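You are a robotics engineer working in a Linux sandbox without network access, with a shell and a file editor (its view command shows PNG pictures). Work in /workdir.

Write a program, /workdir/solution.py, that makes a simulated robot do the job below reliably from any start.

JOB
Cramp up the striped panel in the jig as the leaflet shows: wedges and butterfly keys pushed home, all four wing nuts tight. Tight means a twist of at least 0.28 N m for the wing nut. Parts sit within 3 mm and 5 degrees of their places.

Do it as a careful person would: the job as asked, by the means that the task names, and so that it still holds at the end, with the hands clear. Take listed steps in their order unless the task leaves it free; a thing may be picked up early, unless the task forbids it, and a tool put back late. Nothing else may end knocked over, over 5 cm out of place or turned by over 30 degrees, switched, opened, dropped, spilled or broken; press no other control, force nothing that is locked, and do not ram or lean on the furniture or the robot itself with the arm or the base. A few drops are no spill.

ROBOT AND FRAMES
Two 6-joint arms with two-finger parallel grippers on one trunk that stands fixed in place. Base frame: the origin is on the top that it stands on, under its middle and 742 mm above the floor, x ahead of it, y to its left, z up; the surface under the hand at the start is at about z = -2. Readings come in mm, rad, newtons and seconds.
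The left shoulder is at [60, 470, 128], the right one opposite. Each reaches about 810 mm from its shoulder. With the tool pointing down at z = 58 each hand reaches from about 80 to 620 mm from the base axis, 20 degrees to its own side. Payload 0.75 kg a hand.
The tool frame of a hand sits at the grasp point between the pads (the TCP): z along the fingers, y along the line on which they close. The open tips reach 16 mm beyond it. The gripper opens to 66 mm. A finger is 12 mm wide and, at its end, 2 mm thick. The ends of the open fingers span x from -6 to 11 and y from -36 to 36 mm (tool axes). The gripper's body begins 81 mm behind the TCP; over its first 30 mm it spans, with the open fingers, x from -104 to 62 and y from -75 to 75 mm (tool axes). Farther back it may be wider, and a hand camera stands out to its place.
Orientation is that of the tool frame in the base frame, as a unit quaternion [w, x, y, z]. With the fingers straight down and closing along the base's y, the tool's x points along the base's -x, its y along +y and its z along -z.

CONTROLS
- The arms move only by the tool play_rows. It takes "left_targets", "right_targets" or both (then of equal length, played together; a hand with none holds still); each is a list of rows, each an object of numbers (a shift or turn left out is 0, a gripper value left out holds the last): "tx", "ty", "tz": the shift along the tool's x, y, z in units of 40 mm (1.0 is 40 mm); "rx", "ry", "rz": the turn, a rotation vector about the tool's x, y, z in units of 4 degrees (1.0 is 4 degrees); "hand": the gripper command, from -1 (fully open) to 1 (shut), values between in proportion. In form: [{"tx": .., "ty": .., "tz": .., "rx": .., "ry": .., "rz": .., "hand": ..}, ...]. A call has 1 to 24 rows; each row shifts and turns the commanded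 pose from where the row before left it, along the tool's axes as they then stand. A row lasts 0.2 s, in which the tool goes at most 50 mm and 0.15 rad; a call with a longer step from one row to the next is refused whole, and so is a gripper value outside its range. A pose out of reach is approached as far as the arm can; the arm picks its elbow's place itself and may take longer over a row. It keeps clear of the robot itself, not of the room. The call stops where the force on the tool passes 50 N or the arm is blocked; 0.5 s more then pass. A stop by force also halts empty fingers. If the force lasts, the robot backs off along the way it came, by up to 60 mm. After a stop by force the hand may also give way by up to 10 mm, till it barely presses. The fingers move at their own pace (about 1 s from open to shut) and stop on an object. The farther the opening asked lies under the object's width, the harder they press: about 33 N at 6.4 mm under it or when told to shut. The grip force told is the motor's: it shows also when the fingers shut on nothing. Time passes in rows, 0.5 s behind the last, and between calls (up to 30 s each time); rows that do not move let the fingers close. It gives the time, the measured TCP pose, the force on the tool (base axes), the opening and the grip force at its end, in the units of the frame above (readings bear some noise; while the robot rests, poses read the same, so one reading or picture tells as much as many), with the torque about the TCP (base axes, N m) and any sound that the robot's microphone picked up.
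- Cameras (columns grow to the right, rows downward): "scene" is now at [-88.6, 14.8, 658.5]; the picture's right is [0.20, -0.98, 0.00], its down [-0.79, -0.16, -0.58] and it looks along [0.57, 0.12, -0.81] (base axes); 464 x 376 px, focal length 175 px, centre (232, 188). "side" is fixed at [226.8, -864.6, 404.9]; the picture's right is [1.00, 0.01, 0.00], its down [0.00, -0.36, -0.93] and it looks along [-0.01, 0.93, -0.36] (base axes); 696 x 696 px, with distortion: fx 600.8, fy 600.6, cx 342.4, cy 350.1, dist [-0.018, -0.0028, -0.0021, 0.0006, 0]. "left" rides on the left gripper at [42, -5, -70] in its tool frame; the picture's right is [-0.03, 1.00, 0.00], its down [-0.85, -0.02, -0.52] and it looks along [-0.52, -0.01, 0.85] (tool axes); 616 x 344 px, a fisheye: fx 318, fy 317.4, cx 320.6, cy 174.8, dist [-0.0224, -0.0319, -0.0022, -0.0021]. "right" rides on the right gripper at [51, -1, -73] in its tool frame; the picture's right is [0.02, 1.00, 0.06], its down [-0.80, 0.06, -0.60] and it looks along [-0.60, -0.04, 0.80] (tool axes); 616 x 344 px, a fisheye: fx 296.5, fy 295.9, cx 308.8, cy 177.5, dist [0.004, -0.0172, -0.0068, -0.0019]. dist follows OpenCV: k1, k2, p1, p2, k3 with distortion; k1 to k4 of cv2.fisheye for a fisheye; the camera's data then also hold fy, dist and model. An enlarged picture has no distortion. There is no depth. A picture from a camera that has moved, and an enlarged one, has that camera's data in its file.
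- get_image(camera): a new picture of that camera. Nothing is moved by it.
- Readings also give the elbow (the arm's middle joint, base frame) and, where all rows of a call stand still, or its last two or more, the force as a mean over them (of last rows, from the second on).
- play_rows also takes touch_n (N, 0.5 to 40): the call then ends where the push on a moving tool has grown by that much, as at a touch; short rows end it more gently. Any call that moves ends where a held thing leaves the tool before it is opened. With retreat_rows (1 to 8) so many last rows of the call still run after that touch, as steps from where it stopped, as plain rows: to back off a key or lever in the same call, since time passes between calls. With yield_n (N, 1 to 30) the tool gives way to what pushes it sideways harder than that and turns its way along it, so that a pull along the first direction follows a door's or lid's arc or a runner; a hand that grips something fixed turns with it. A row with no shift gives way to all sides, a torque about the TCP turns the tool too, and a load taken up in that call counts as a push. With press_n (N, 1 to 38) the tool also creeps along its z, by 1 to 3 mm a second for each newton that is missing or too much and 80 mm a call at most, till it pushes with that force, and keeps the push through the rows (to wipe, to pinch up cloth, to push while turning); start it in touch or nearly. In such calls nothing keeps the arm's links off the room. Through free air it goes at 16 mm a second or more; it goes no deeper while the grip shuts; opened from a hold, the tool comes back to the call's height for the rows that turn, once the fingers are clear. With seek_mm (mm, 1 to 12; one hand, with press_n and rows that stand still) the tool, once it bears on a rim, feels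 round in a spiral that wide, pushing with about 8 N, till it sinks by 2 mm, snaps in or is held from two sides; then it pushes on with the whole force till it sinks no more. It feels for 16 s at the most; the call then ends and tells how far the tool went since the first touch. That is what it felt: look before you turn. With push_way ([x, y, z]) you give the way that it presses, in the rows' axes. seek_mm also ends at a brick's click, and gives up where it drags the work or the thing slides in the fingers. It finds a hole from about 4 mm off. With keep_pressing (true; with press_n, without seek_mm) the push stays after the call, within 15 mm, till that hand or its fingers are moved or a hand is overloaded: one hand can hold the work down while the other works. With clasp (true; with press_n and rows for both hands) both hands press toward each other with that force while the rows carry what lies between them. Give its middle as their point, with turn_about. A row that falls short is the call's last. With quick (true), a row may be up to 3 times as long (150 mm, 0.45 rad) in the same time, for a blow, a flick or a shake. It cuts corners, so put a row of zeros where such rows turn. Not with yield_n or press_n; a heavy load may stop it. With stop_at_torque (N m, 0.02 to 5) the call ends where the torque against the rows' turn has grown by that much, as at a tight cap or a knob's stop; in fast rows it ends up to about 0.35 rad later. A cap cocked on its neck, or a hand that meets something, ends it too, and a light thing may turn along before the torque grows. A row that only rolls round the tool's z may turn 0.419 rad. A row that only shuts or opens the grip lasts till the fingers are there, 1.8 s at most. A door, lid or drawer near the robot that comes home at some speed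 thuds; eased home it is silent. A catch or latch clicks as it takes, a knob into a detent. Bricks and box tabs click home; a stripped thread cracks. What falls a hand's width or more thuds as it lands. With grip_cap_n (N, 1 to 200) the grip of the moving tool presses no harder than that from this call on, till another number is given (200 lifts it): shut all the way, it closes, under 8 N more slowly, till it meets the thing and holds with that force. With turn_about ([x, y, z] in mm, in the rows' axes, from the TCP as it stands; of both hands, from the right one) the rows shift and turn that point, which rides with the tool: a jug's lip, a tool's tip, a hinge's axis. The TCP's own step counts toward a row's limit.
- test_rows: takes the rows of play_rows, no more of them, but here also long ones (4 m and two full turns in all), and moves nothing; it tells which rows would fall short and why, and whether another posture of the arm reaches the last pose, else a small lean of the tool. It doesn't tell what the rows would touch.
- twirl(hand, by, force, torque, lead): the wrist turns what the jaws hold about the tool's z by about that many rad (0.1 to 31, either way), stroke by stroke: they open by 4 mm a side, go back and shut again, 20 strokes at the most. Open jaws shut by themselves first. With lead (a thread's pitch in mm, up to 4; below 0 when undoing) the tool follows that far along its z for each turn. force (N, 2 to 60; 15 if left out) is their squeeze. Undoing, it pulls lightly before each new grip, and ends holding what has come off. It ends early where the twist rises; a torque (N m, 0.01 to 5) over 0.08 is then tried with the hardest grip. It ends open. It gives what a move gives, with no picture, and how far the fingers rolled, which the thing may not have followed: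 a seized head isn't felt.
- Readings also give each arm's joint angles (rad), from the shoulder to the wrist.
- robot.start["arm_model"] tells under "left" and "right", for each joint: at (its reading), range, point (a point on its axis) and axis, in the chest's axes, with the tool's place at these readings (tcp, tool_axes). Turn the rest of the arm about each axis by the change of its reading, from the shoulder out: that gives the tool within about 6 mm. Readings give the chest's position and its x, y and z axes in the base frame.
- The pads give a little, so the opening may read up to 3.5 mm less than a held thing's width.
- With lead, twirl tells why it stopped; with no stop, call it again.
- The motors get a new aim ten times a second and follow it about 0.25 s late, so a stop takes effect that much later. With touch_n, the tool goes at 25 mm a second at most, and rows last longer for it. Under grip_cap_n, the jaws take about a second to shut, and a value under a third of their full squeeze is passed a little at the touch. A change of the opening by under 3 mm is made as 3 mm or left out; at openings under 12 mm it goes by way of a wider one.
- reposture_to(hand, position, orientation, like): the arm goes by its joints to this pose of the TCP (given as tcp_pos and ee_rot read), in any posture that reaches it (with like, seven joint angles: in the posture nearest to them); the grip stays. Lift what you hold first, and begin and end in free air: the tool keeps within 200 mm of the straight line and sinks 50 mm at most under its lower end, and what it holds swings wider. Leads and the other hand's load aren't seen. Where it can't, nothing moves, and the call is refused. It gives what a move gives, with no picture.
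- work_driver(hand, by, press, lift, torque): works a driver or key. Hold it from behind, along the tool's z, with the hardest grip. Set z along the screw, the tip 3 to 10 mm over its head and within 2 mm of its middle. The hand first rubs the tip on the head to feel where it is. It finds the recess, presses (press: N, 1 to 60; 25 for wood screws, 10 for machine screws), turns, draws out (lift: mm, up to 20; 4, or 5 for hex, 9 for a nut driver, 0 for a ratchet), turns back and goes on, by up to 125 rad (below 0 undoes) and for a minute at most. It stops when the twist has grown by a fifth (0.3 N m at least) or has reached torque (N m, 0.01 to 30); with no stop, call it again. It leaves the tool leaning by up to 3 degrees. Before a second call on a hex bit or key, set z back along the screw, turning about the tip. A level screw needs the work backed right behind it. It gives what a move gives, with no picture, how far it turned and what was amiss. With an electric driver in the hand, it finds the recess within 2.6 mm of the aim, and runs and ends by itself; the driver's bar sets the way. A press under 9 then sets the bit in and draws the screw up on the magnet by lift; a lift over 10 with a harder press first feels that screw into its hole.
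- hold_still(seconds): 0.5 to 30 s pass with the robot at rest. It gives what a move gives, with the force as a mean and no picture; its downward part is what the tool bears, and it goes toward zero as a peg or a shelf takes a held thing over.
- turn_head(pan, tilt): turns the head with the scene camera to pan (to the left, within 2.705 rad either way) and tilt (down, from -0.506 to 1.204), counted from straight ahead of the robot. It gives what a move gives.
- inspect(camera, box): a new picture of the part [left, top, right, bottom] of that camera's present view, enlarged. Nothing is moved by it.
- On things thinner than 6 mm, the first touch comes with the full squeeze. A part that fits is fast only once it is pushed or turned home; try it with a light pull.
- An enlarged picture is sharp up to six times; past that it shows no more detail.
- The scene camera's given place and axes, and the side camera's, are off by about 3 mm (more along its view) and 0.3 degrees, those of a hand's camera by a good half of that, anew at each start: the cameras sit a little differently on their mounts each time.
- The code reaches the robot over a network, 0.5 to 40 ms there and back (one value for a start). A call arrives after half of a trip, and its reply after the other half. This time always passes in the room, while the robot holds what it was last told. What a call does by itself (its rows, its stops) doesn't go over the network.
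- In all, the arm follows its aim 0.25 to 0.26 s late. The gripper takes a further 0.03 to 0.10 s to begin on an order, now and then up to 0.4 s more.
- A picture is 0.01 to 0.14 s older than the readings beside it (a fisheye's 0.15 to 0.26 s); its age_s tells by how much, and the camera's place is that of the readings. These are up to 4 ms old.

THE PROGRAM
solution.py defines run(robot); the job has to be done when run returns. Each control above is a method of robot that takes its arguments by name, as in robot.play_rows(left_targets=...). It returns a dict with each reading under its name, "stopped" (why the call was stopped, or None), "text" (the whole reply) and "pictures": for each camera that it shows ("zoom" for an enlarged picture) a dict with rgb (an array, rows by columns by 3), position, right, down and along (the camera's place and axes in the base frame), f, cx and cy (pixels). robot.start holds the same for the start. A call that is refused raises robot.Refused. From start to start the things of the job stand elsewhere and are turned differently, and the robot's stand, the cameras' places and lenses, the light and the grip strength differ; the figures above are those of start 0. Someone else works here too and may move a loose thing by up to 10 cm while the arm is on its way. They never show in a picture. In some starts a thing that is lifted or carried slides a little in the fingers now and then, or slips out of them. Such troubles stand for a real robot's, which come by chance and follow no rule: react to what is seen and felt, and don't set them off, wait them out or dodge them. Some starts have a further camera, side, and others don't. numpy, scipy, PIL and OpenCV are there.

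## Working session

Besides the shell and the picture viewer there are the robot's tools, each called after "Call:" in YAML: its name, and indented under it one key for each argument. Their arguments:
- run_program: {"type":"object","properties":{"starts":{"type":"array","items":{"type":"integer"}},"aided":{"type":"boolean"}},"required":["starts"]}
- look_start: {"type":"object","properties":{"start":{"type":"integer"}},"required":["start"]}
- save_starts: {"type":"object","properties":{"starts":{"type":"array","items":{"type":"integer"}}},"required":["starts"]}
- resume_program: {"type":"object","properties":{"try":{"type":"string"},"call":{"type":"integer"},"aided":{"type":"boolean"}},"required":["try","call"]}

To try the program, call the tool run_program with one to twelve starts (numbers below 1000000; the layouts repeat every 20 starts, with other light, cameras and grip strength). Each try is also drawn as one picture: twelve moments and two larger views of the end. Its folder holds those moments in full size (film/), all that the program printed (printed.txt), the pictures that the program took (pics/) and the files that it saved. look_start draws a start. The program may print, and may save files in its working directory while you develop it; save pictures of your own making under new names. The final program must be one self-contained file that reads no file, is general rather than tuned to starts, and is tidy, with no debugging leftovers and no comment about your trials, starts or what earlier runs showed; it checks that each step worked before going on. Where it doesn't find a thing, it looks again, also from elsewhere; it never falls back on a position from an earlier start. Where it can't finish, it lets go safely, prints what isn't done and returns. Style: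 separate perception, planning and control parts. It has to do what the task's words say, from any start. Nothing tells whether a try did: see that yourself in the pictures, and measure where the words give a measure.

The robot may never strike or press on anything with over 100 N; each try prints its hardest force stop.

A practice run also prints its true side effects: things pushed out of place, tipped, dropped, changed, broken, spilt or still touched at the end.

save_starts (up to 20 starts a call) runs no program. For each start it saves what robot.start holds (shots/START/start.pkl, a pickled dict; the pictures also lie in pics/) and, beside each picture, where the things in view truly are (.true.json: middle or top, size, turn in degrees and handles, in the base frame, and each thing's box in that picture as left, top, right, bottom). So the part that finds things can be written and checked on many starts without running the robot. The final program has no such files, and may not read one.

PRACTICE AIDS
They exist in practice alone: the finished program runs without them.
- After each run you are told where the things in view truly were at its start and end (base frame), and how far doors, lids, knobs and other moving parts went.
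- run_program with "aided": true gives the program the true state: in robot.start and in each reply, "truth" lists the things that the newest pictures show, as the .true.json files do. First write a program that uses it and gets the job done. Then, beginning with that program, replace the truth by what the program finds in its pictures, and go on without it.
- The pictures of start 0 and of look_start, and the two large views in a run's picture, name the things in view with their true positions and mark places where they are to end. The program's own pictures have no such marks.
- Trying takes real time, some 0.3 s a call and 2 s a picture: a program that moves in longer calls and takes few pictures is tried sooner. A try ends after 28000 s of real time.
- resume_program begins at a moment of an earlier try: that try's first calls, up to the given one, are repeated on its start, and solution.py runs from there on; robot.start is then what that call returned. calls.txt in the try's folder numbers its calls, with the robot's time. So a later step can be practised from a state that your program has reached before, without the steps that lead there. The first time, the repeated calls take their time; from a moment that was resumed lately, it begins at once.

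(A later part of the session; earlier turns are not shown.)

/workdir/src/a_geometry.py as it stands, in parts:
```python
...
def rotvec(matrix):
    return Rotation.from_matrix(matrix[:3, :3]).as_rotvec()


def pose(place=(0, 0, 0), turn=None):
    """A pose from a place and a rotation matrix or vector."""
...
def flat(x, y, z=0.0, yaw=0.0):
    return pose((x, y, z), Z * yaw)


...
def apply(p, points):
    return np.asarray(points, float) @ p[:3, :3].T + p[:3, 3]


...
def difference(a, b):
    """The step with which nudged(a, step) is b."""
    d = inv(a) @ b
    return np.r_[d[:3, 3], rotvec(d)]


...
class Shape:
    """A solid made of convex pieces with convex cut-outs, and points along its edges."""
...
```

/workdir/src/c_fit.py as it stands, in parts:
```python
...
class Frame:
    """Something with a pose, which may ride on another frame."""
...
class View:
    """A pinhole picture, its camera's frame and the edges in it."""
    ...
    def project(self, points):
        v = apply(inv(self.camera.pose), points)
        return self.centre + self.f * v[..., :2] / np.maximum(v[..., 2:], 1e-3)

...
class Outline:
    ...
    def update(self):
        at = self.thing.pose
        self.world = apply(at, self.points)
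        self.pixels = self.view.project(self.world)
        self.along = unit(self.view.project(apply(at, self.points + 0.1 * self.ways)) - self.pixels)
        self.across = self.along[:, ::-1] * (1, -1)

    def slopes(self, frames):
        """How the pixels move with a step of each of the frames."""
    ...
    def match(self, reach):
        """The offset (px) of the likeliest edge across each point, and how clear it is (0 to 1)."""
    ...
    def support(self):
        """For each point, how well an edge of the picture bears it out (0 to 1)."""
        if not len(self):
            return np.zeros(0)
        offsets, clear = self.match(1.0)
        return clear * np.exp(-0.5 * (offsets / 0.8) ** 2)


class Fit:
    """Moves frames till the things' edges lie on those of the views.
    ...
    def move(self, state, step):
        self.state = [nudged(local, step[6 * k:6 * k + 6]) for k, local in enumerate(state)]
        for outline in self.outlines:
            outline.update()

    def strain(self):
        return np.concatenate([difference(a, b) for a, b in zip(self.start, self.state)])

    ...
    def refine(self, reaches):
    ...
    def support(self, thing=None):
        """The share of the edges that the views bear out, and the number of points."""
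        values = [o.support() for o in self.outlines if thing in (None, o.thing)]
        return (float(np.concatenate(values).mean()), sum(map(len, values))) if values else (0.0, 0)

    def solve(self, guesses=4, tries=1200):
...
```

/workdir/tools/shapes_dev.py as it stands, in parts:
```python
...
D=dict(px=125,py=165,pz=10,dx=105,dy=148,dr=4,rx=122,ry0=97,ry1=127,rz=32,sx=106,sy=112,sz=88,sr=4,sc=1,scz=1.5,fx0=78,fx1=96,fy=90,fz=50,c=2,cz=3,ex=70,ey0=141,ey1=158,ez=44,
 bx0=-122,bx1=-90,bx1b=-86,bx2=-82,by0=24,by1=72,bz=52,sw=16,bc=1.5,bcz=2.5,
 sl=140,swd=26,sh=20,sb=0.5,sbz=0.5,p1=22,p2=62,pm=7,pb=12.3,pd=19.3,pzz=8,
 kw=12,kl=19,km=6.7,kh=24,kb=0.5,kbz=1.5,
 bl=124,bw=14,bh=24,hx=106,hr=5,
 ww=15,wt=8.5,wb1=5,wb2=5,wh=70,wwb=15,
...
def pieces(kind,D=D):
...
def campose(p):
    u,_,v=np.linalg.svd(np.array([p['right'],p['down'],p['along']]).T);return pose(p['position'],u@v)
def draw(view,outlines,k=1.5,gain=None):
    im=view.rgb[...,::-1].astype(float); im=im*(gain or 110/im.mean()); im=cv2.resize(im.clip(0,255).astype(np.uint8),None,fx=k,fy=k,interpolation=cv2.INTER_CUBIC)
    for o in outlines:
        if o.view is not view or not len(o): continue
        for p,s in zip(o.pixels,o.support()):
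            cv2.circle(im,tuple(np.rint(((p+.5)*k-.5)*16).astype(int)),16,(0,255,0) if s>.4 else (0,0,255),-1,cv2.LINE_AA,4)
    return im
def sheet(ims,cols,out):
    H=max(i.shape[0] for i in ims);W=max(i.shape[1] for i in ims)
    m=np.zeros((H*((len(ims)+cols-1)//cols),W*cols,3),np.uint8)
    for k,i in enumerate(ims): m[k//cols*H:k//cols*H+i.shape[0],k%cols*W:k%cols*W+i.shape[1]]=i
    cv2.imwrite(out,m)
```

View /workdir/view/a.png

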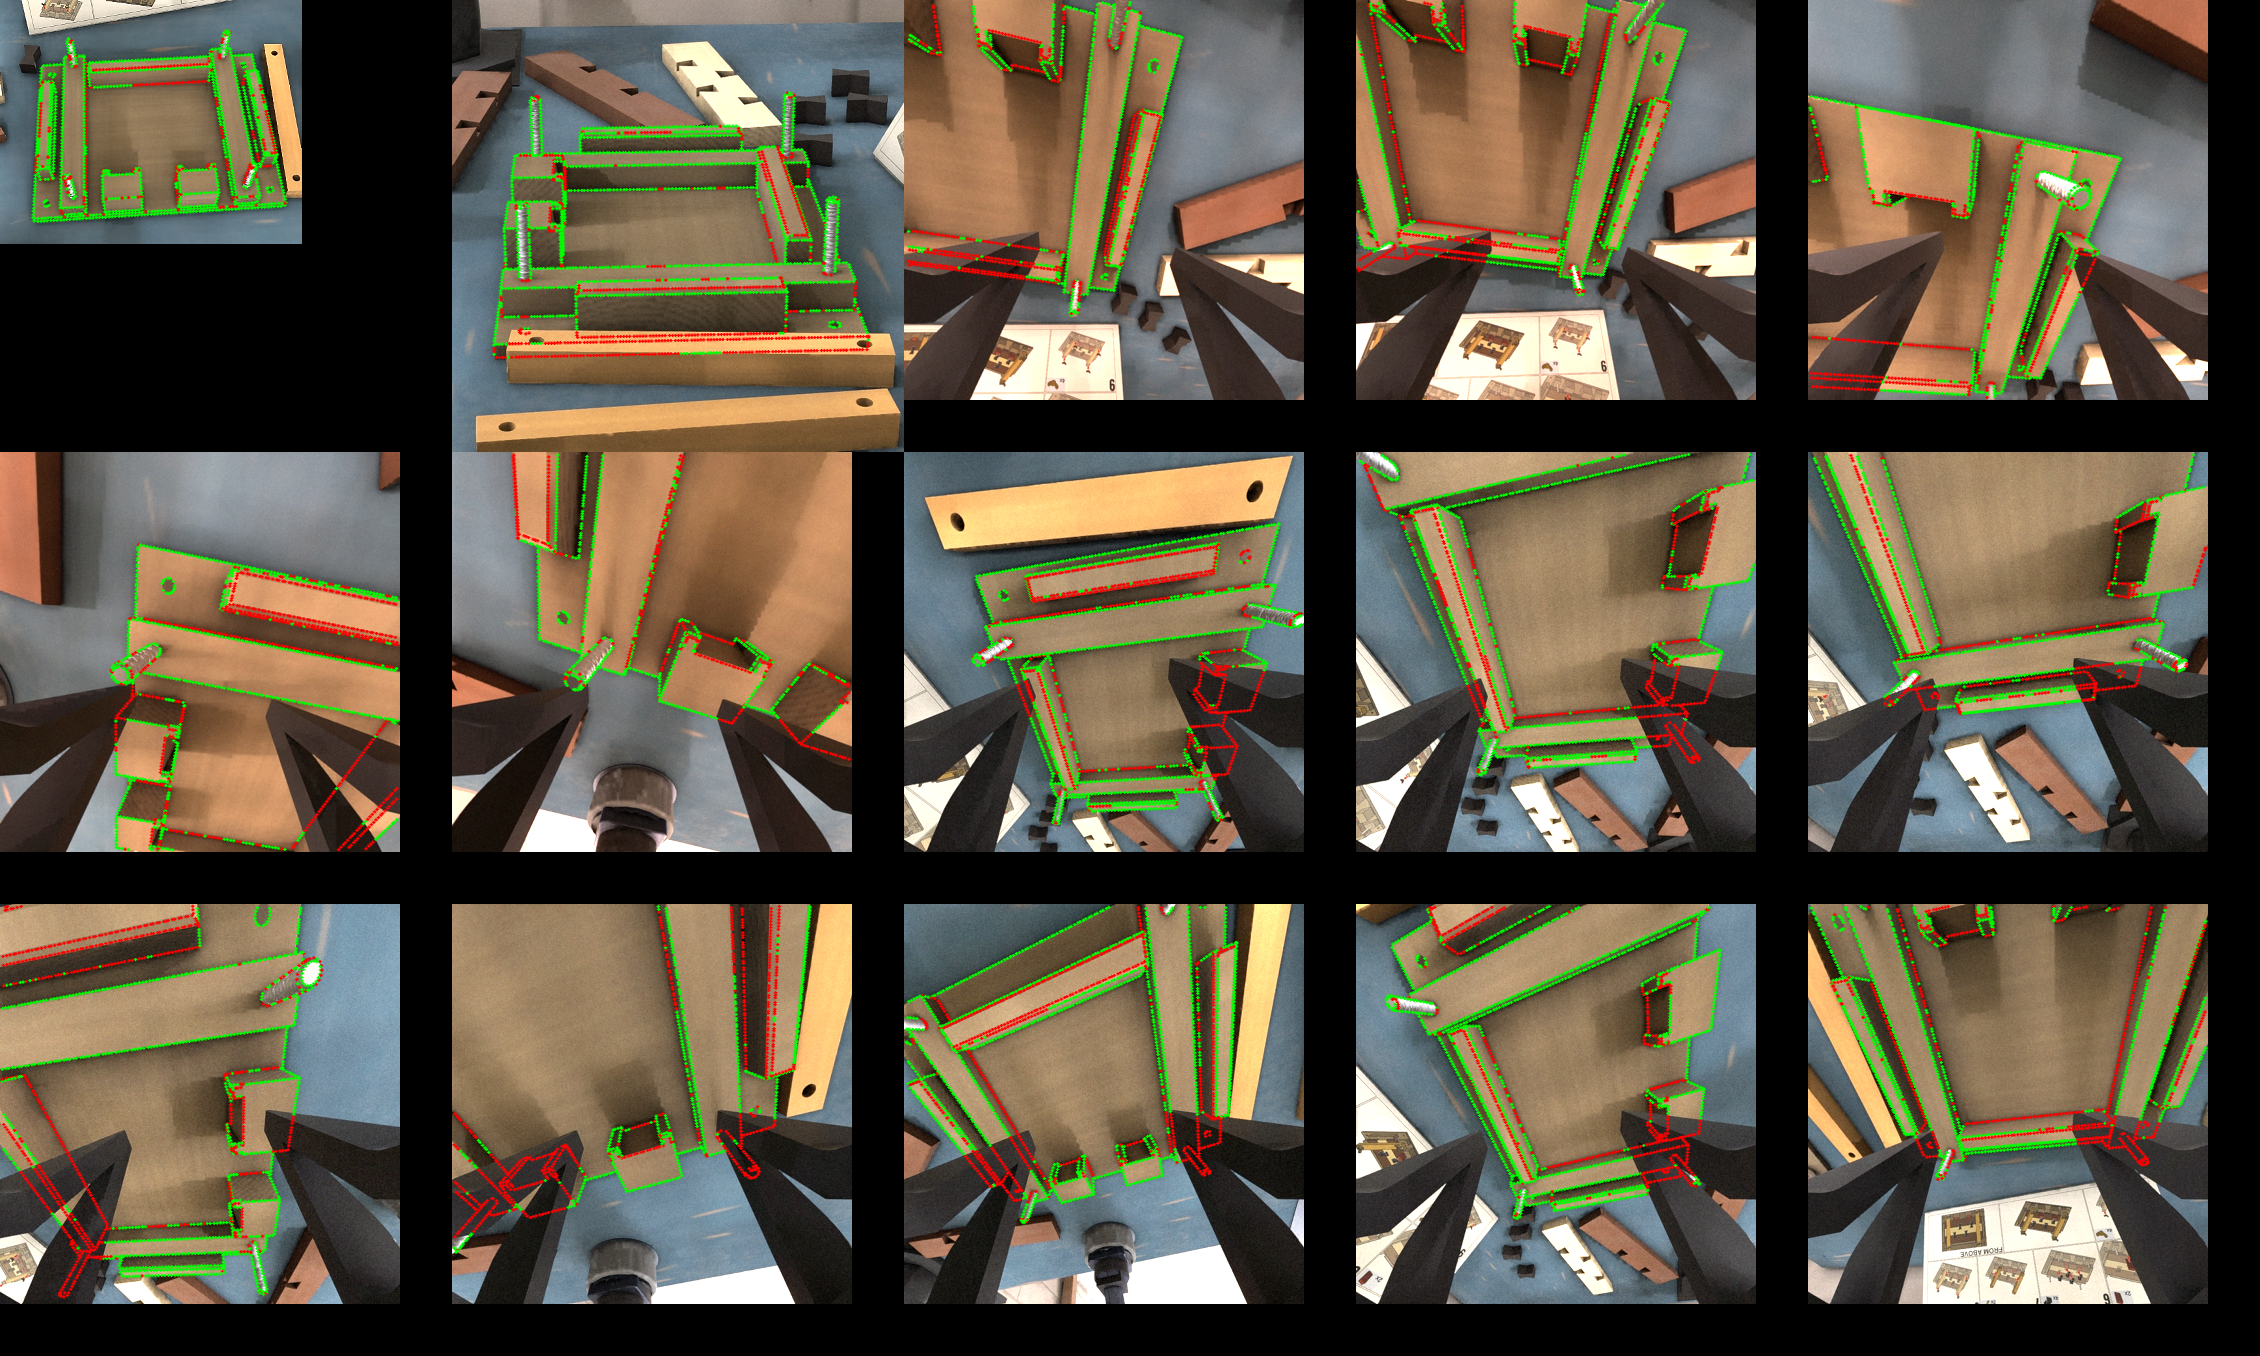

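```bash
cd /workdir; cat > tools/bundle.py <<'EOF'
from shapes_dev import *
from scipy.spatial import cKDTree
def bundle(views,things,doubts,free,S,D,rounds=(2,1.2,0.8),sig=2.0,sp=None):
    kinds={t.kind for t in things}
    D0=dict(D)
    for reach in rounds:
        shapes={k:Shape(pieces(k,D),S,1.0 if k in('jig','tray','bar','dark','light') else 0.5) for k in kinds}
        for t in things: t.shape=shapes[t.kind]
        alt={}
        for n in free:
            D2=dict(D);D2[n]+=0.004
            for k in kinds:
                a=pieces(k,D);b=pieces(k,D2)
                if any(abs(np.asarray(x)-np.asarray(y)).max()>0 for p,q in zip(a,b) for x,y in zip(p,q)):
                    s=Shape(b,S,1.0 if k in('jig','tray','bar','dark','light') else 0.5);alt[n,k]=cKDTree(s.points)
        f=Fit(views,things,doubts,spacing=4)
        for fr,k in zip(f.frames,range(99)): f.start[k]=getattr(fr,'home',f.start[k])
        f.refine([reach]*2)
        A=[];b=[];w=[]
        for o in f.outlines:
            off,cl=o.match(reach)
            J=np.einsum('ni,nik->nk',o.across,o.slopes(f.frames));K=np.zeros((len(o),len(free)))
            for j,n in enumerate(free):
                tr=alt.get((n,o.thing.kind))
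                if tr is None: continue
                d=tr.data[tr.query(o.points)[1]]-o.points;d-=o.ways*(d*o.ways).sum(1)[:,None]
                d[np.linalg.norm(d,axis=1)>0.02]=0
                K[:,j]=((o.view.project(apply(o.thing.pose,o.points+d))-o.pixels)*o.across).sum(1)/0.004
            A.append(np.c_[J,K].astype(np.float32));b.append(off);w.append(cl/np.sqrt(1+np.bincount(o.lines)[o.lines]/10))
        A=np.vstack(A).astype(float);b=np.concatenate(b);w=np.concatenate(w);n=len(f.prior)
        P=np.eye(n+len(free))/sig**2;P[:n,:n]=f.stiffness;e=np.r_[f.strain(),[D[k]-D0[k] for k in free]];x=np.zeros(len(P))
        for _ in range(8):
            ww=w/(1+((b-A@x)/reach)**2)**2
            C=np.linalg.inv(A.T@(A*ww[:,None])+P);x=C@(A.T@(ww*b)-P@e)
        f.move(f.state,x[:n])
        for j,k in enumerate(free): D[k]=round(D[k]+x[n+j],3)
        print('reach',reach,'support',f.support())
    print(', '.join(f'{k}={D[k]:.2f}({np.sqrt(C[n+j,n+j]):.2f})' for j,k in enumerate(free)))
    return f
EOF
cat > tools/t2.py <<'EOF'
import pickle,time
from bundle import *
np.set_printoptions(precision=2,suppress=True,linewidth=200)
L=pickle.load(open('runs/005_start9/log.pkl','rb'));S=282.3/280
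jig=Frame(flat(292.3,-58,-1,-0.036),None,Shape(pieces('jig'),S));jig.kind='jig'
views=[];doubts={};V={}
for grp in [[0,2,4,6,8],[1,3,5,7,9],[33],[34],[35],[36,37],[38,39],[40,41],[42],[43],[61],[62],[63],[64,65],[66,67],[68],[69],[70],[71,72],[73,74]]:
    i=grp[0];cam=Frame(campose(L[i]['pic']));cam.home=cam.local;vs=[View(L[j]['pic'],cam) for j in grp];V.update(zip(grp,vs))
    doubts[cam]=[3,3,6,.005,.005,.005] if i<2 else [8,8,8,.05,.05,.05]
    Fit(vs[:1],[jig],{cam:doubts[cam]}).solve(6,2400);views+=vs
doubts[jig]=[5,5,.3,0,0,.02]
free='px py pz dx dy dr rx ry0 ry1 rz sx sz sr sc scz fx0 fx1 fy fz c cz ex ey0 ey1 ez bx0 bx1 bx1b bx2 by0 by1 bz sw bc bcz'.split()
f=bundle(views,[jig],doubts,free,S,D,rounds=(3,2,1.2,0.8))
print(jig.local)
pickle.dump(D,open('g/D.pkl','wb'))
sheet([draw(V[i],f.outlines,1) for i in (5,67,37,72,2,64)],3,'view/a.png')
EOF
time python3 tools/t2.py
```

```text
reach 3 support (0.4559808724598193, 46740)
reach 2 support (0.5410710536259062, 47292)
reach 1.2 support (0.5744619979075635, 47250)
reach 0.8 support (0.599942668973722, 47238)
px=124.82(0.03), py=164.74(0.04), pz=11.59(0.12), dx=104.98(0.04), dy=147.96(0.04), dr=3.88(0.02), rx=121.87(0.04), ry0=97.15(0.02), ry1=126.89(0.02), rz=33.27(0.11), sx=106.04(0.03), sz=89.48(0.12), sr=3.93(0.01), sc=0.96(0.02), scz=1.60(0.05), fx0=78.22(0.03), fx1=96.27(0.03), fy=90.07(0.03), fz=51.57(0.12), c=3.00(0.01), cz=3.07(0.02), ex=70.03(0.03), ey0=140.49(0.02), ey1=158.07(0.03), ez=45.57(0.11), bx0=-122.04(0.03), bx1=-89.41(0.03), bx1b=-84.66(0.08), bx2=-82.15(0.03), by0=23.98(0.02), by1=72.07(0.02), bz=53.53(0.11), sw=15.66(0.02), bc=1.99(0.02), bcz=2.04(0.04)
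[[  1.     0.04  -0.   289.66]
 [ -0.04   1.     0.   -61.38]
 [  0.    -0.     1.    -1.11]
 [  0.     0.     0.     1.  ]]
real	1m45.845s
user	3m16.479s
sys	0m1.610s
```

View /workdir/view/a.png

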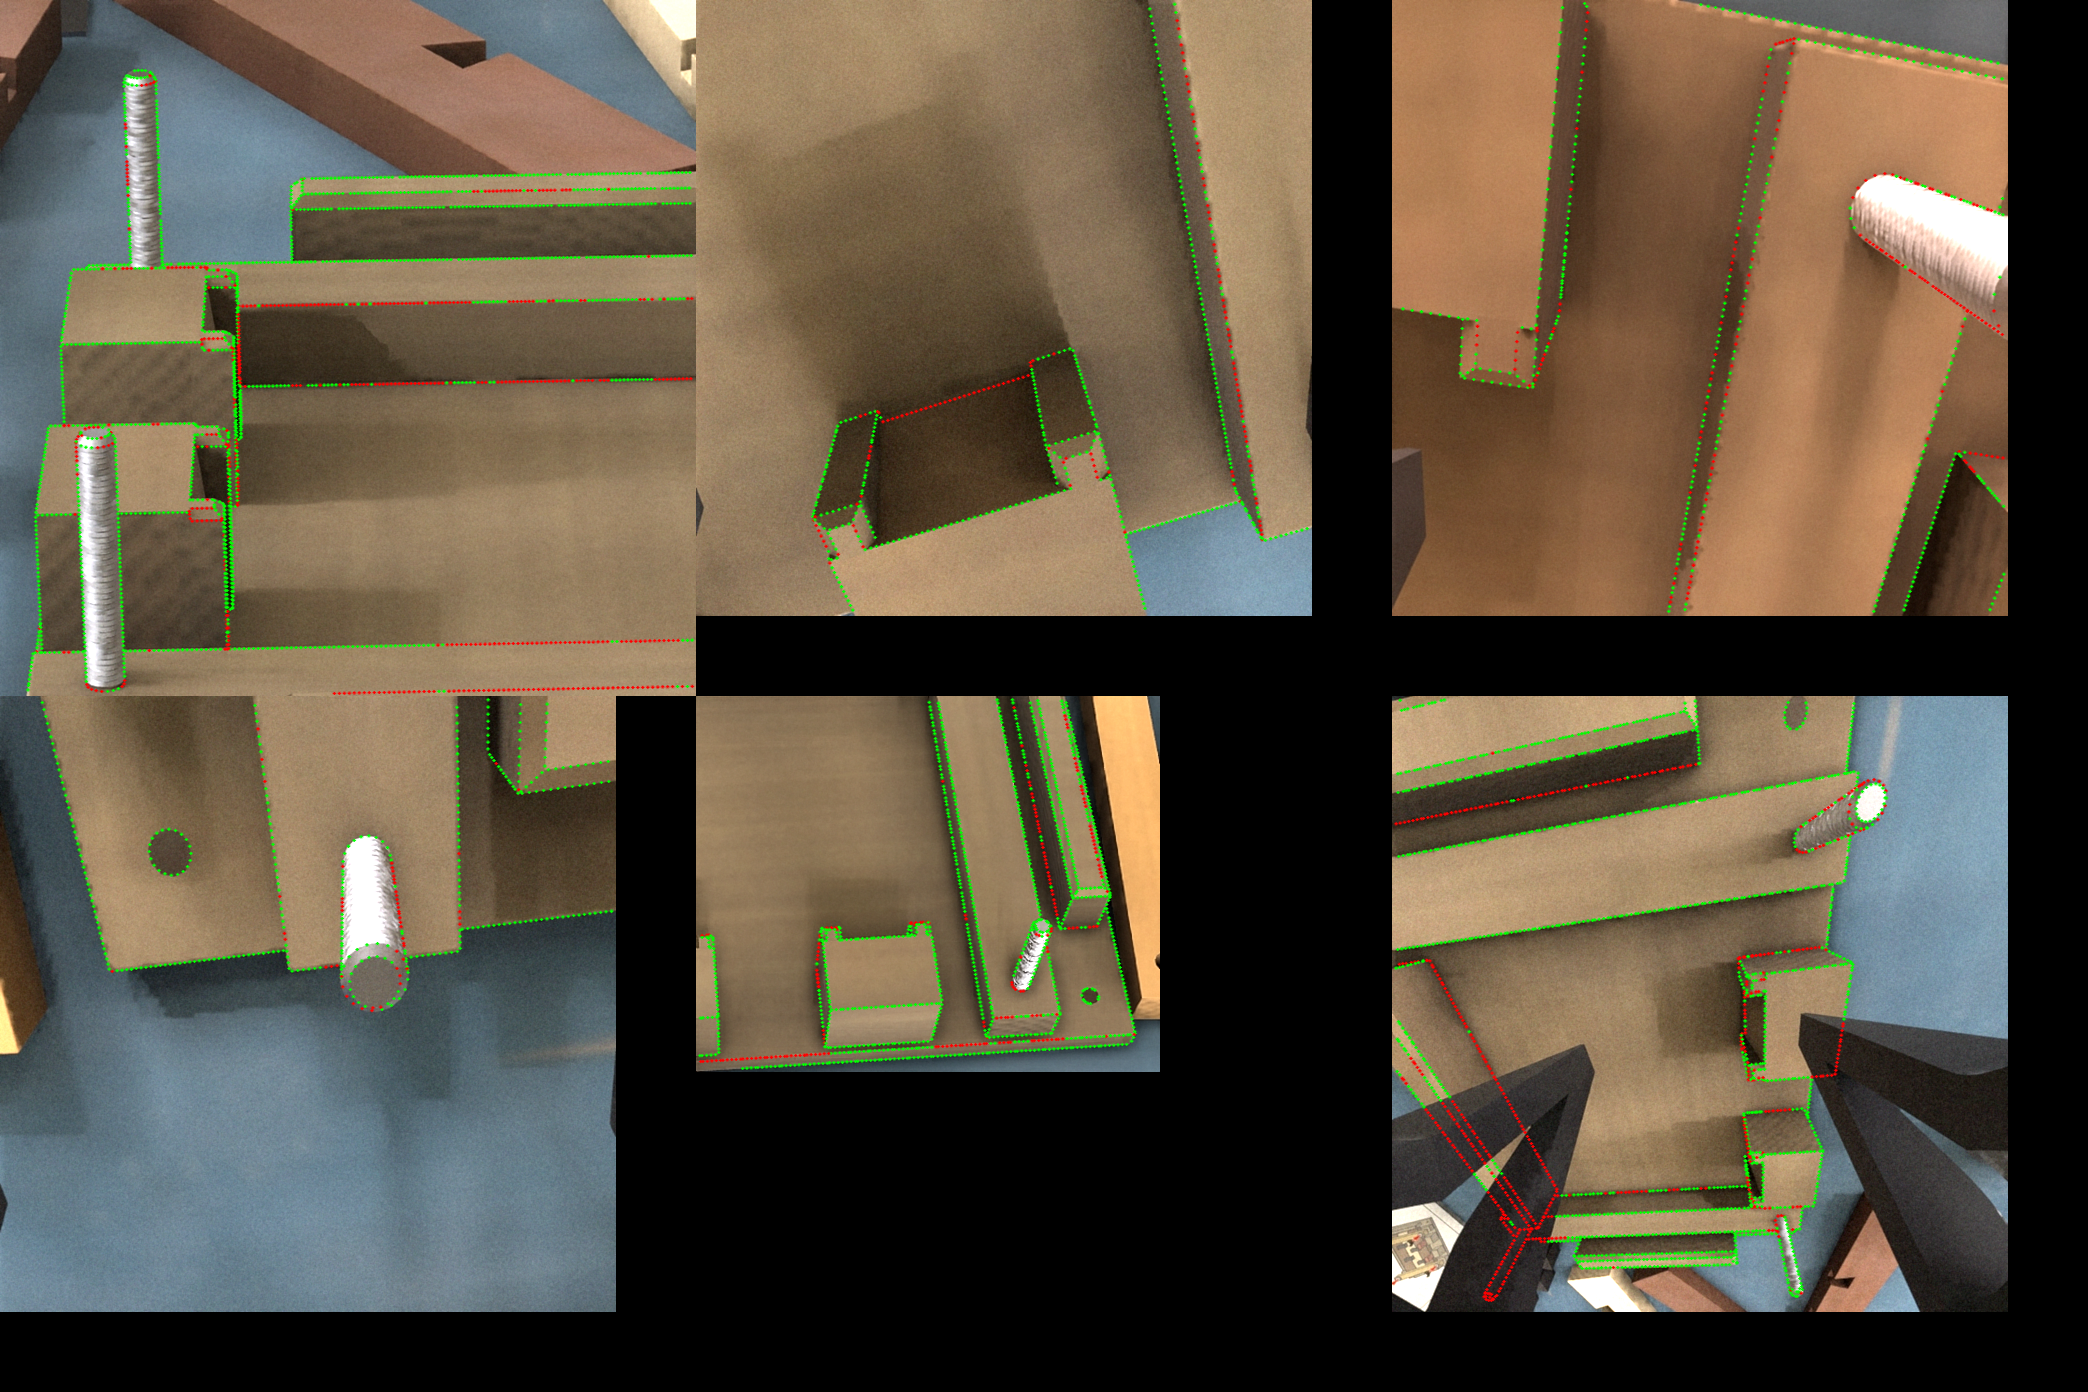

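```bash
cd /workdir; cat >> tools/shapes_dev.py <<'EOF'
D.update(px=124.9,py=164.9,pz=12,rx=121.9,ry0=97.1,ry1=126.9,rz=33.9,sz=90,sr=3.95,sc=1,scz=1.6,fx0=78.2,fx1=96.2,fz=52,c=3,cz=3,ey0=140.45,ez=46,bx1=-89.45,bx1b=-84.5,bx2=-82.15,bz=54,sw=15.65,bc=2,bcz=2)
EOF
cat > tools/t3.py <<'EOF'
import pickle,time
from bundle import *
np.set_printoptions(precision=2,suppress=True,linewidth=200)
L=pickle.load(open('runs/005_start9/log.pkl','rb'));S=282.3/280
def ray(i,u,v,z):
    p=L[i]['pic'];d=campose(p)[:3,:3]@[(u-p['cx'])/p['f'],(v-p['cy'])/p['f'],1];return p['position']+d*(z-p['position'][2])/d[2]
k=464/320
print('tray',[ray(10,(1345-1280)*k,(505-320)*k,9),ray(10,(1526-1280)*k,(499-320)*k,9)],ray(21,(1688-974)/1.4,917/1.4,9),[ray(21,(u-974)/1.4,v/1.4,31) for u,v in ((1680,716),(1335,720),(1055,97))],ray(21,(1650-974)/1.4,905/1.4,9),ray(21,(1312-974)/1.4,908/1.4,9))
print('nuts',[ray(10,(u-1280)*k,(v-320)*k,19) for u,v in ((1344,402),(1420,401),(1417,480),(1498,479))])
# wing outline on the plane of the wing, picture 13 / 11
sheet([cv2.resize(L[11]['pic']['rgb'][170:310,410:590,::-1],None,fx=5,fy=5,interpolation=cv2.INTER_CUBIC),cv2.resize((L[29]['pic']['rgb'][50:250,150:350,::-1]*2.5).clip(0,255).astype(np.uint8),None,fx=3.5,fy=3.5,interpolation=cv2.INTER_CUBIC)],2,'view/a.png')
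EOF
python3 tools/t3.py
```

```text
tray [array([ 219.34, -392.48,    9.  ]), array([ 211.02, -521.31,    9.  ])] [ 490.03 -538.65    9.  ] [array([ 489.05, -531.44,   31.  ]), array([ 450.32, -529.15,   31.  ]), array([ 459.36, -407.11,   31.  ])] [ 486.6  -536.46    9.  ] [ 448.52 -534.03    9.  ]
nuts [array([ 297.76, -417.18,   19.  ]), array([ 292.93, -473.33,   19.  ]), array([ 228.65, -444.12,   19.  ]), array([ 223.65, -501.12,   19.  ])]
```

View /workdir/view/a.png

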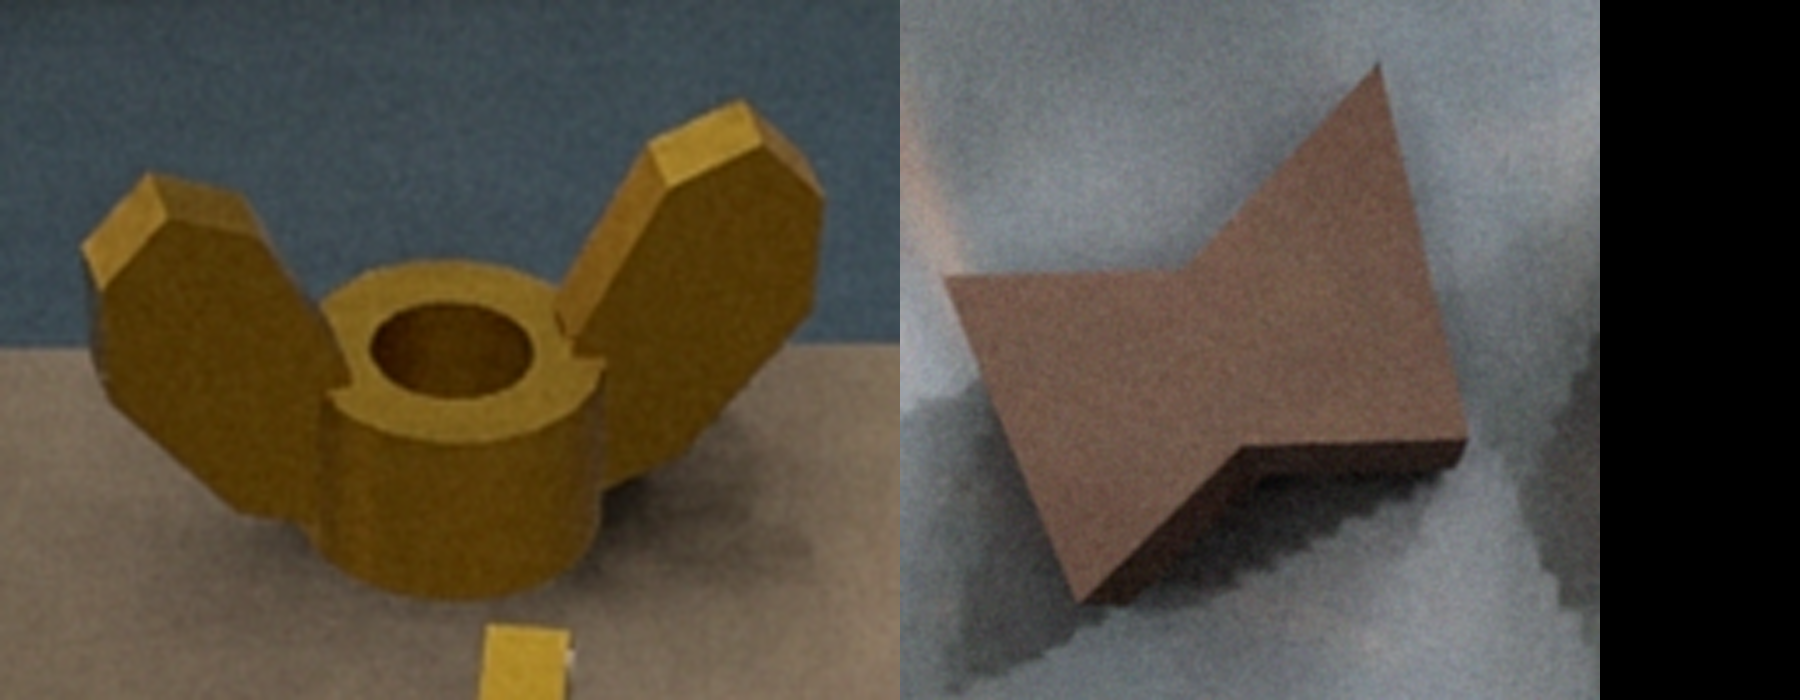

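```bash
cd /workdir; cat >> tools/shapes_dev.py <<'EOF'
D.update(n0x=6.2,n0z=1.5,n1x=11.8,n1z=3,n2x=19,n2z=11,n3x=19.4,n3z=18,n4x=16,n4z=22,n5x=11,n5z=20,n6x=6.2,n6z=11,tx0=-139,tx1=139,ty=65,qx0=96,qx1=134,qy=60,qz=36)
EOF
cat > tools/t3.py <<'EOF'
import pickle,time
from bundle import *
np.set_printoptions(precision=2,suppress=True,linewidth=200)
L=pickle.load(open('runs/005_start9/log.pkl','rb'));S=282.3/280
SH={k:Shape(pieces(k),S,0.5) for k in ('tray','wedge','washer','nut','bar')}
def mk(k,x,y,z,a):
    t=Frame(flat(x,y,z,a*DEG),None,SH[k]);t.kind=k;t.home=t.local;return t
tray=mk('tray',354.6,-468.5,-1,-4)
wed=[mk('wedge',472,-443,11,86),mk('wedge',467,-511,11,86)]
wash=[mk('washer',x,y,18,0) for x,y in ((354,-435),(350,-503),(413,-438),(408,-507))]
bars=[mk('bar',295,-251,-1,-6),mk('bar',279,-337,-1,3)]
nuts=[mk('nut',x-3,y-1,9,a) for x,y,a in ((297.76,-417.18,-10),(292.93,-473.33,85),(228.65,-444.12,101),(223.65,-501.12,-35))]
things=[tray]+wed+wash+bars+nuts
views=[];doubts={};V={}
for grp in [[10,12,14,19],[11,13,15,20,21,22,1],[49,50],[51,52],[53,54],[55,56],[57,58],[59,60]]:
    i=grp[0];cam=Frame(campose(L[i]['pic']));cam.home=cam.local;vs=[View(L[j]['pic'],cam) for j in grp];V.update(zip(grp,vs))
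    doubts[cam]=[3,3,6,.005,.005,.005] if i<12 else [8,8,8,.05,.05,.05]
    f=Fit(vs[:3] if i<12 else vs[:1],things,{cam:doubts[cam]}).solve(6,2400);views+=vs;print(i,f.support())
    if i==11:
        for t in [tray]+nuts: Fit(views,[t],{t:[3,3,0,0,0,.2 if t.kind=='nut' else .01]},things).solve();t.home=t.local
for t in things: doubts[t]=[1,1,.05,0,0,.02] if t.kind in('tray','bar') else [1,1,1,.001,.001,.05]
free='tx1 ty tz qx0 qx1 qy qz ww wt wb1 wb2 wwb ar ai ah nr ni nh nt bw bh hx hr'.split()+[f'n{i}{a}' for i in range(7) for a in 'xz']
f=bundle(views,things,doubts,free,S,D,rounds=(8,5,3,2,1.2,0.8))
for t in things: print(t.kind,difference(tray.pose,t.pose)/S,f.support(t))
sheet([draw(V[i],f.outlines,1) for i in (20,21,54,50,52,57)],3,'view/a.png')
EOF
time python3 tools/t3.py
```

```text
10 (0.46947316109172627, 2269)
11 (0.37494726096700387, 4291)
49 (0.5167407068263238, 549)
51 (0.5204482883146331, 866)
53 (0.4487274689039661, 1148)
55 (0.5780483320537431, 1237)
57 (0.5166255678433364, 1257)
59 (0.5808207035680601, 669)
reach 8 support (0.5437417729118552, 25495)
reach 5 support (0.6835595391026266, 25452)
reach 3 support (0.7325502649602872, 25358)
reach 2 support (0.7459817342189868, 25382)
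reach 1.2 support (0.7478362449761331, 25315)
reach 0.8 support (0.7480045587015796, 25347)
tx1=134.82(0.13), ty=61.94(0.03), tz=9.72(0.04), qx0=92.91(0.10), qx1=130.84(0.12), qy=59.90(0.04), qz=35.99(0.05), ww=15.03(0.02), wt=8.43(0.02), wb1=3.50(0.10), wb2=3.50(0.08), wwb=15.03(0.07), ar=12.00(0.01), ai=4.49(0.01), ah=4.54(0.02), nr=7.99(0.01), ni=4.30(0.01), nh=9.97(0.03), nt=2.03(0.01), bw=13.98(0.02), bh=23.68(0.03), hx=106.10(0.07), hr=4.85(0.04), n0x=7.96(0.12), n0z=1.50(0.09), n1x=12.12(0.11), n1z=3.02(0.10), n2x=19.02(0.04), n2z=10.96(0.07), n3x=19.53(0.02), n3z=17.92(0.04), n4x=16.03(0.02), n4z=22.00(0.04), n5x=10.97(0.02), n5z=19.96(0.04), n6x=5.98(0.02), n6z=10.89(0.05)
tray [0. 0. 0. 0. 0. 0.] (0.5993719929456468, 6773)
wedge [111.97  34.04  12.14  -0.     0.     1.56] (0.7517056163533791, 893)
wedge [111.97 -33.98  12.24  -0.     0.     1.56] (0.8241814525714204, 1079)
washer [-5.07 34.03 19.1   0.    0.    0.08] (0.7649834204615269, 944)
washer [ -4.31 -33.72  19.17  -0.     0.     0.06] (0.7802796478707389, 1059)
washer [53.   34.61 19.1   0.    0.    0.07] (0.7811903465572893, 1301)
washer [ 52.87 -33.98  19.17   0.    -0.     0.09] (0.8058499715506845, 1289)
bar [-75.75 212.49   0.07   0.     0.    -0.03] (0.8206170407835126, 2257)
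bar [-85.81 125.93   0.15   0.     0.     0.11] (0.8236663863380458, 3379)
nut [-65.83  47.05  10.11  -0.     0.     0.2 ] (0.7414264540327666, 1222)
nut [-67.1   -8.7   10.16  -0.     0.     1.4 ] (0.794912337469345, 1738)
nut [-131.67   15.55   10.18   -0.      0.      1.81] (0.8035373620434542, 1602)
nut [-132.15  -41.5    10.25   -0.      0.     -0.55] (0.8425628848267595, 1811)
real	0m16.655s
user	0m20.441s
sys	0m0.582s
```

View /workdir/view/a.png

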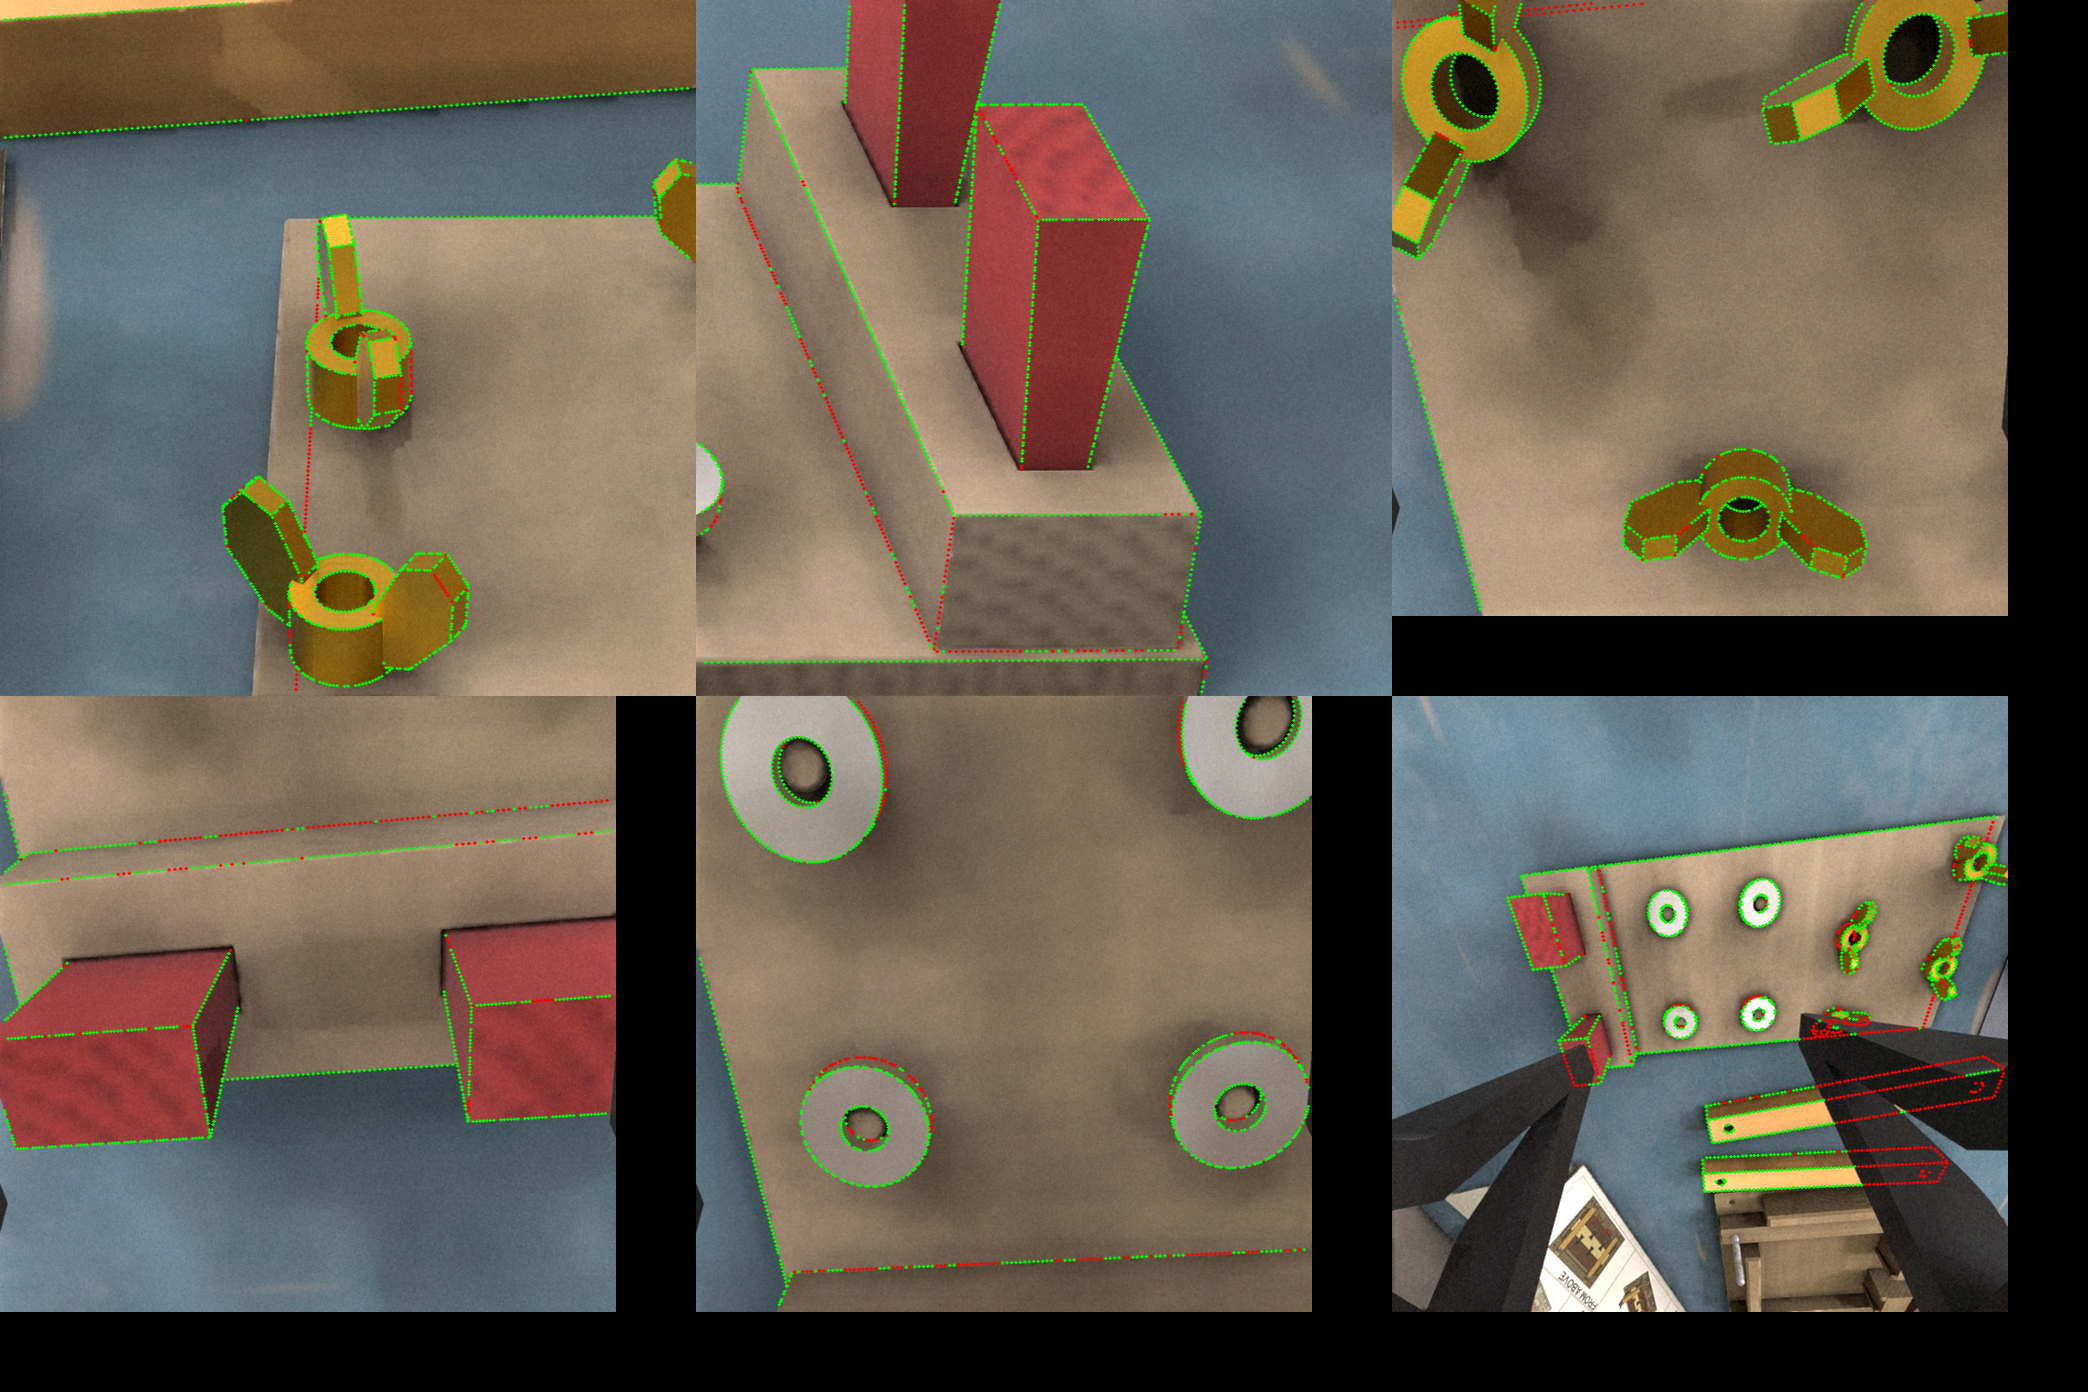

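```bash
cd /workdir; cat >> tools/shapes_dev.py <<'EOF'
D.update(tx0=-140,tx1=140,ty=62,tz=10,qx0=98,qx1=136,qz=36,wt=8.4,wb1=3.5,wb2=3.5,hr=4.8,n0x=6,n0z=1,n1x=12,n3x=19.5,n6x=6,km=6,pm=6.3)
EOF
cat > tools/t4.py <<'EOF'
import pickle,time
from bundle import *
np.set_printoptions(precision=2,suppress=True,linewidth=200)
L=pickle.load(open('runs/005_start9/log.pkl','rb'));S=282.3/280
SH={k:Shape(pieces(k),S,0.5) for k in ('dark','light','key')}
def mk(k,x,y,z,a):
    t=Frame(flat(x,y,z,a*DEG),None,SH[k]);t.kind=k;t.home=t.local;return t
things=[mk('dark',110,216,-1,-100),mk('light',373,303,-1,-82),mk('dark',260,291,-1,-63)]+[mk('key',x,y,-1,a) for x,y,a in ((437,120,-100),(452,228,-97),(513,226,-107),(513,307,-101),(465,168,-94))]
views=[];doubts={};V={}
for grp in [[16,17,18,8],[1,5,9],[23,24],[25,26],[27,28],[29,30],[31,32],[47],[48],[43],[44],[46]]:
    i=grp[0];cam=Frame(campose(L[i]['pic']));cam.home=cam.local;vs=[View(L[j]['pic'],cam) for j in grp];V.update(zip(grp,vs))
    doubts[cam]=[3,3,6,.005,.005,.005] if i<20 else [8,8,8,.05,.05,.05]
    f=Fit(vs[:3] if i<20 else vs[:1],things,{cam:doubts[cam]}).solve(6,2400);views+=vs;print(i,f.support(),cam.place-L[i]['pic']['position'],rotvec(cam.pose@inv(f.start[0]))/DEG)
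for t in things: doubts[t]=[.5,.5,.05,0,0,.01]
free='swd sb sbz p1 p2 pm pb pd pzz kw kl km kh kb kbz'.split()
f=bundle(views,things,doubts,free,S,D,rounds=(5,3,2,1.2,0.8))
for t in things: print(t.kind,f.support(t))
sheet([draw(V[i],f.outlines,1) for i in (9,26,30,32,29,5)],3,'view/a.png')
EOF
time python3 tools/t4.py
```

```text
16 (0.7084652861364928, 2161) [-1.11 -0.78  0.9 ] [ 0.03  0.17 -0.07]
1 (0.47953175761868816, 2820) [-0.24 -0.53  0.1 ] [-0.05  0.18  0.02]
23 (0.5829613187021045, 955) [2.3  1.62 4.73] [-0.03  2.97  1.16]
25 (0.4966735025237825, 1184) [2.56 1.92 4.8 ] [-0.06  2.95  1.54]
27 (0.39216414769181973, 871) [2.21 2.13 4.87] [0.15 2.86 1.3 ]
29 (0.44882361161694145, 928) [5.08 2.51 2.88] [-0.04  3.03  1.37]
31 (0.4671396496220179, 1129) [3.51 2.   4.12] [0.63 2.92 1.51]
47 (0.5496879552964778, 743) [4.44 3.82 7.4 ] [1.57 2.31 0.89]
48 (0.506095050831715, 1141) [4.24 6.57 3.7 ] [1.89 1.69 1.97]
43 (0.6851589286812143, 353) [1.74 9.32 6.93] [1.68 1.45 1.39]
44 (0.6133100510501793, 453) [ 4.94 10.54  5.15] [0.43 2.91 1.24]
46 (0.5053710869475986, 1080) [6.22 4.62 3.1 ] [1.7  2.08 1.48]
reach 5 support (0.5065147896277278, 20726)
reach 3 support (0.5506673307577702, 21606)
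reach 2 support (0.5591070488441291, 21860)
reach 1.2 support (0.5594434654632556, 22094)
reach 0.8 support (0.5588301441864265, 22112)
swd=25.97(0.01), sb=0.25(0.04), sbz=0.33(0.05), p1=22.03(0.06), p2=65.02(0.06), pm=6.50(0.04), pb=12.36(0.05), pd=19.39(0.03), pzz=9.95(0.10), kw=12.02(0.03), kl=19.04(0.03), km=6.07(0.03), kh=23.97(0.06), kb=1.00(0.12), kbz=1.25(0.10)
dark (0.7213463737743832, 3072)
light (0.4889661530176361, 7463)
dark (0.7111164224753314, 5889)
key (0.48686609201906594, 997)
key (0.20144361333814584, 1867)
key (0.6489505095116027, 1029)
key (0.677873875172278, 806)
key (0.23085939187653343, 989)
real	0m11.815s
user	0m14.347s
sys	0m0.646s
```

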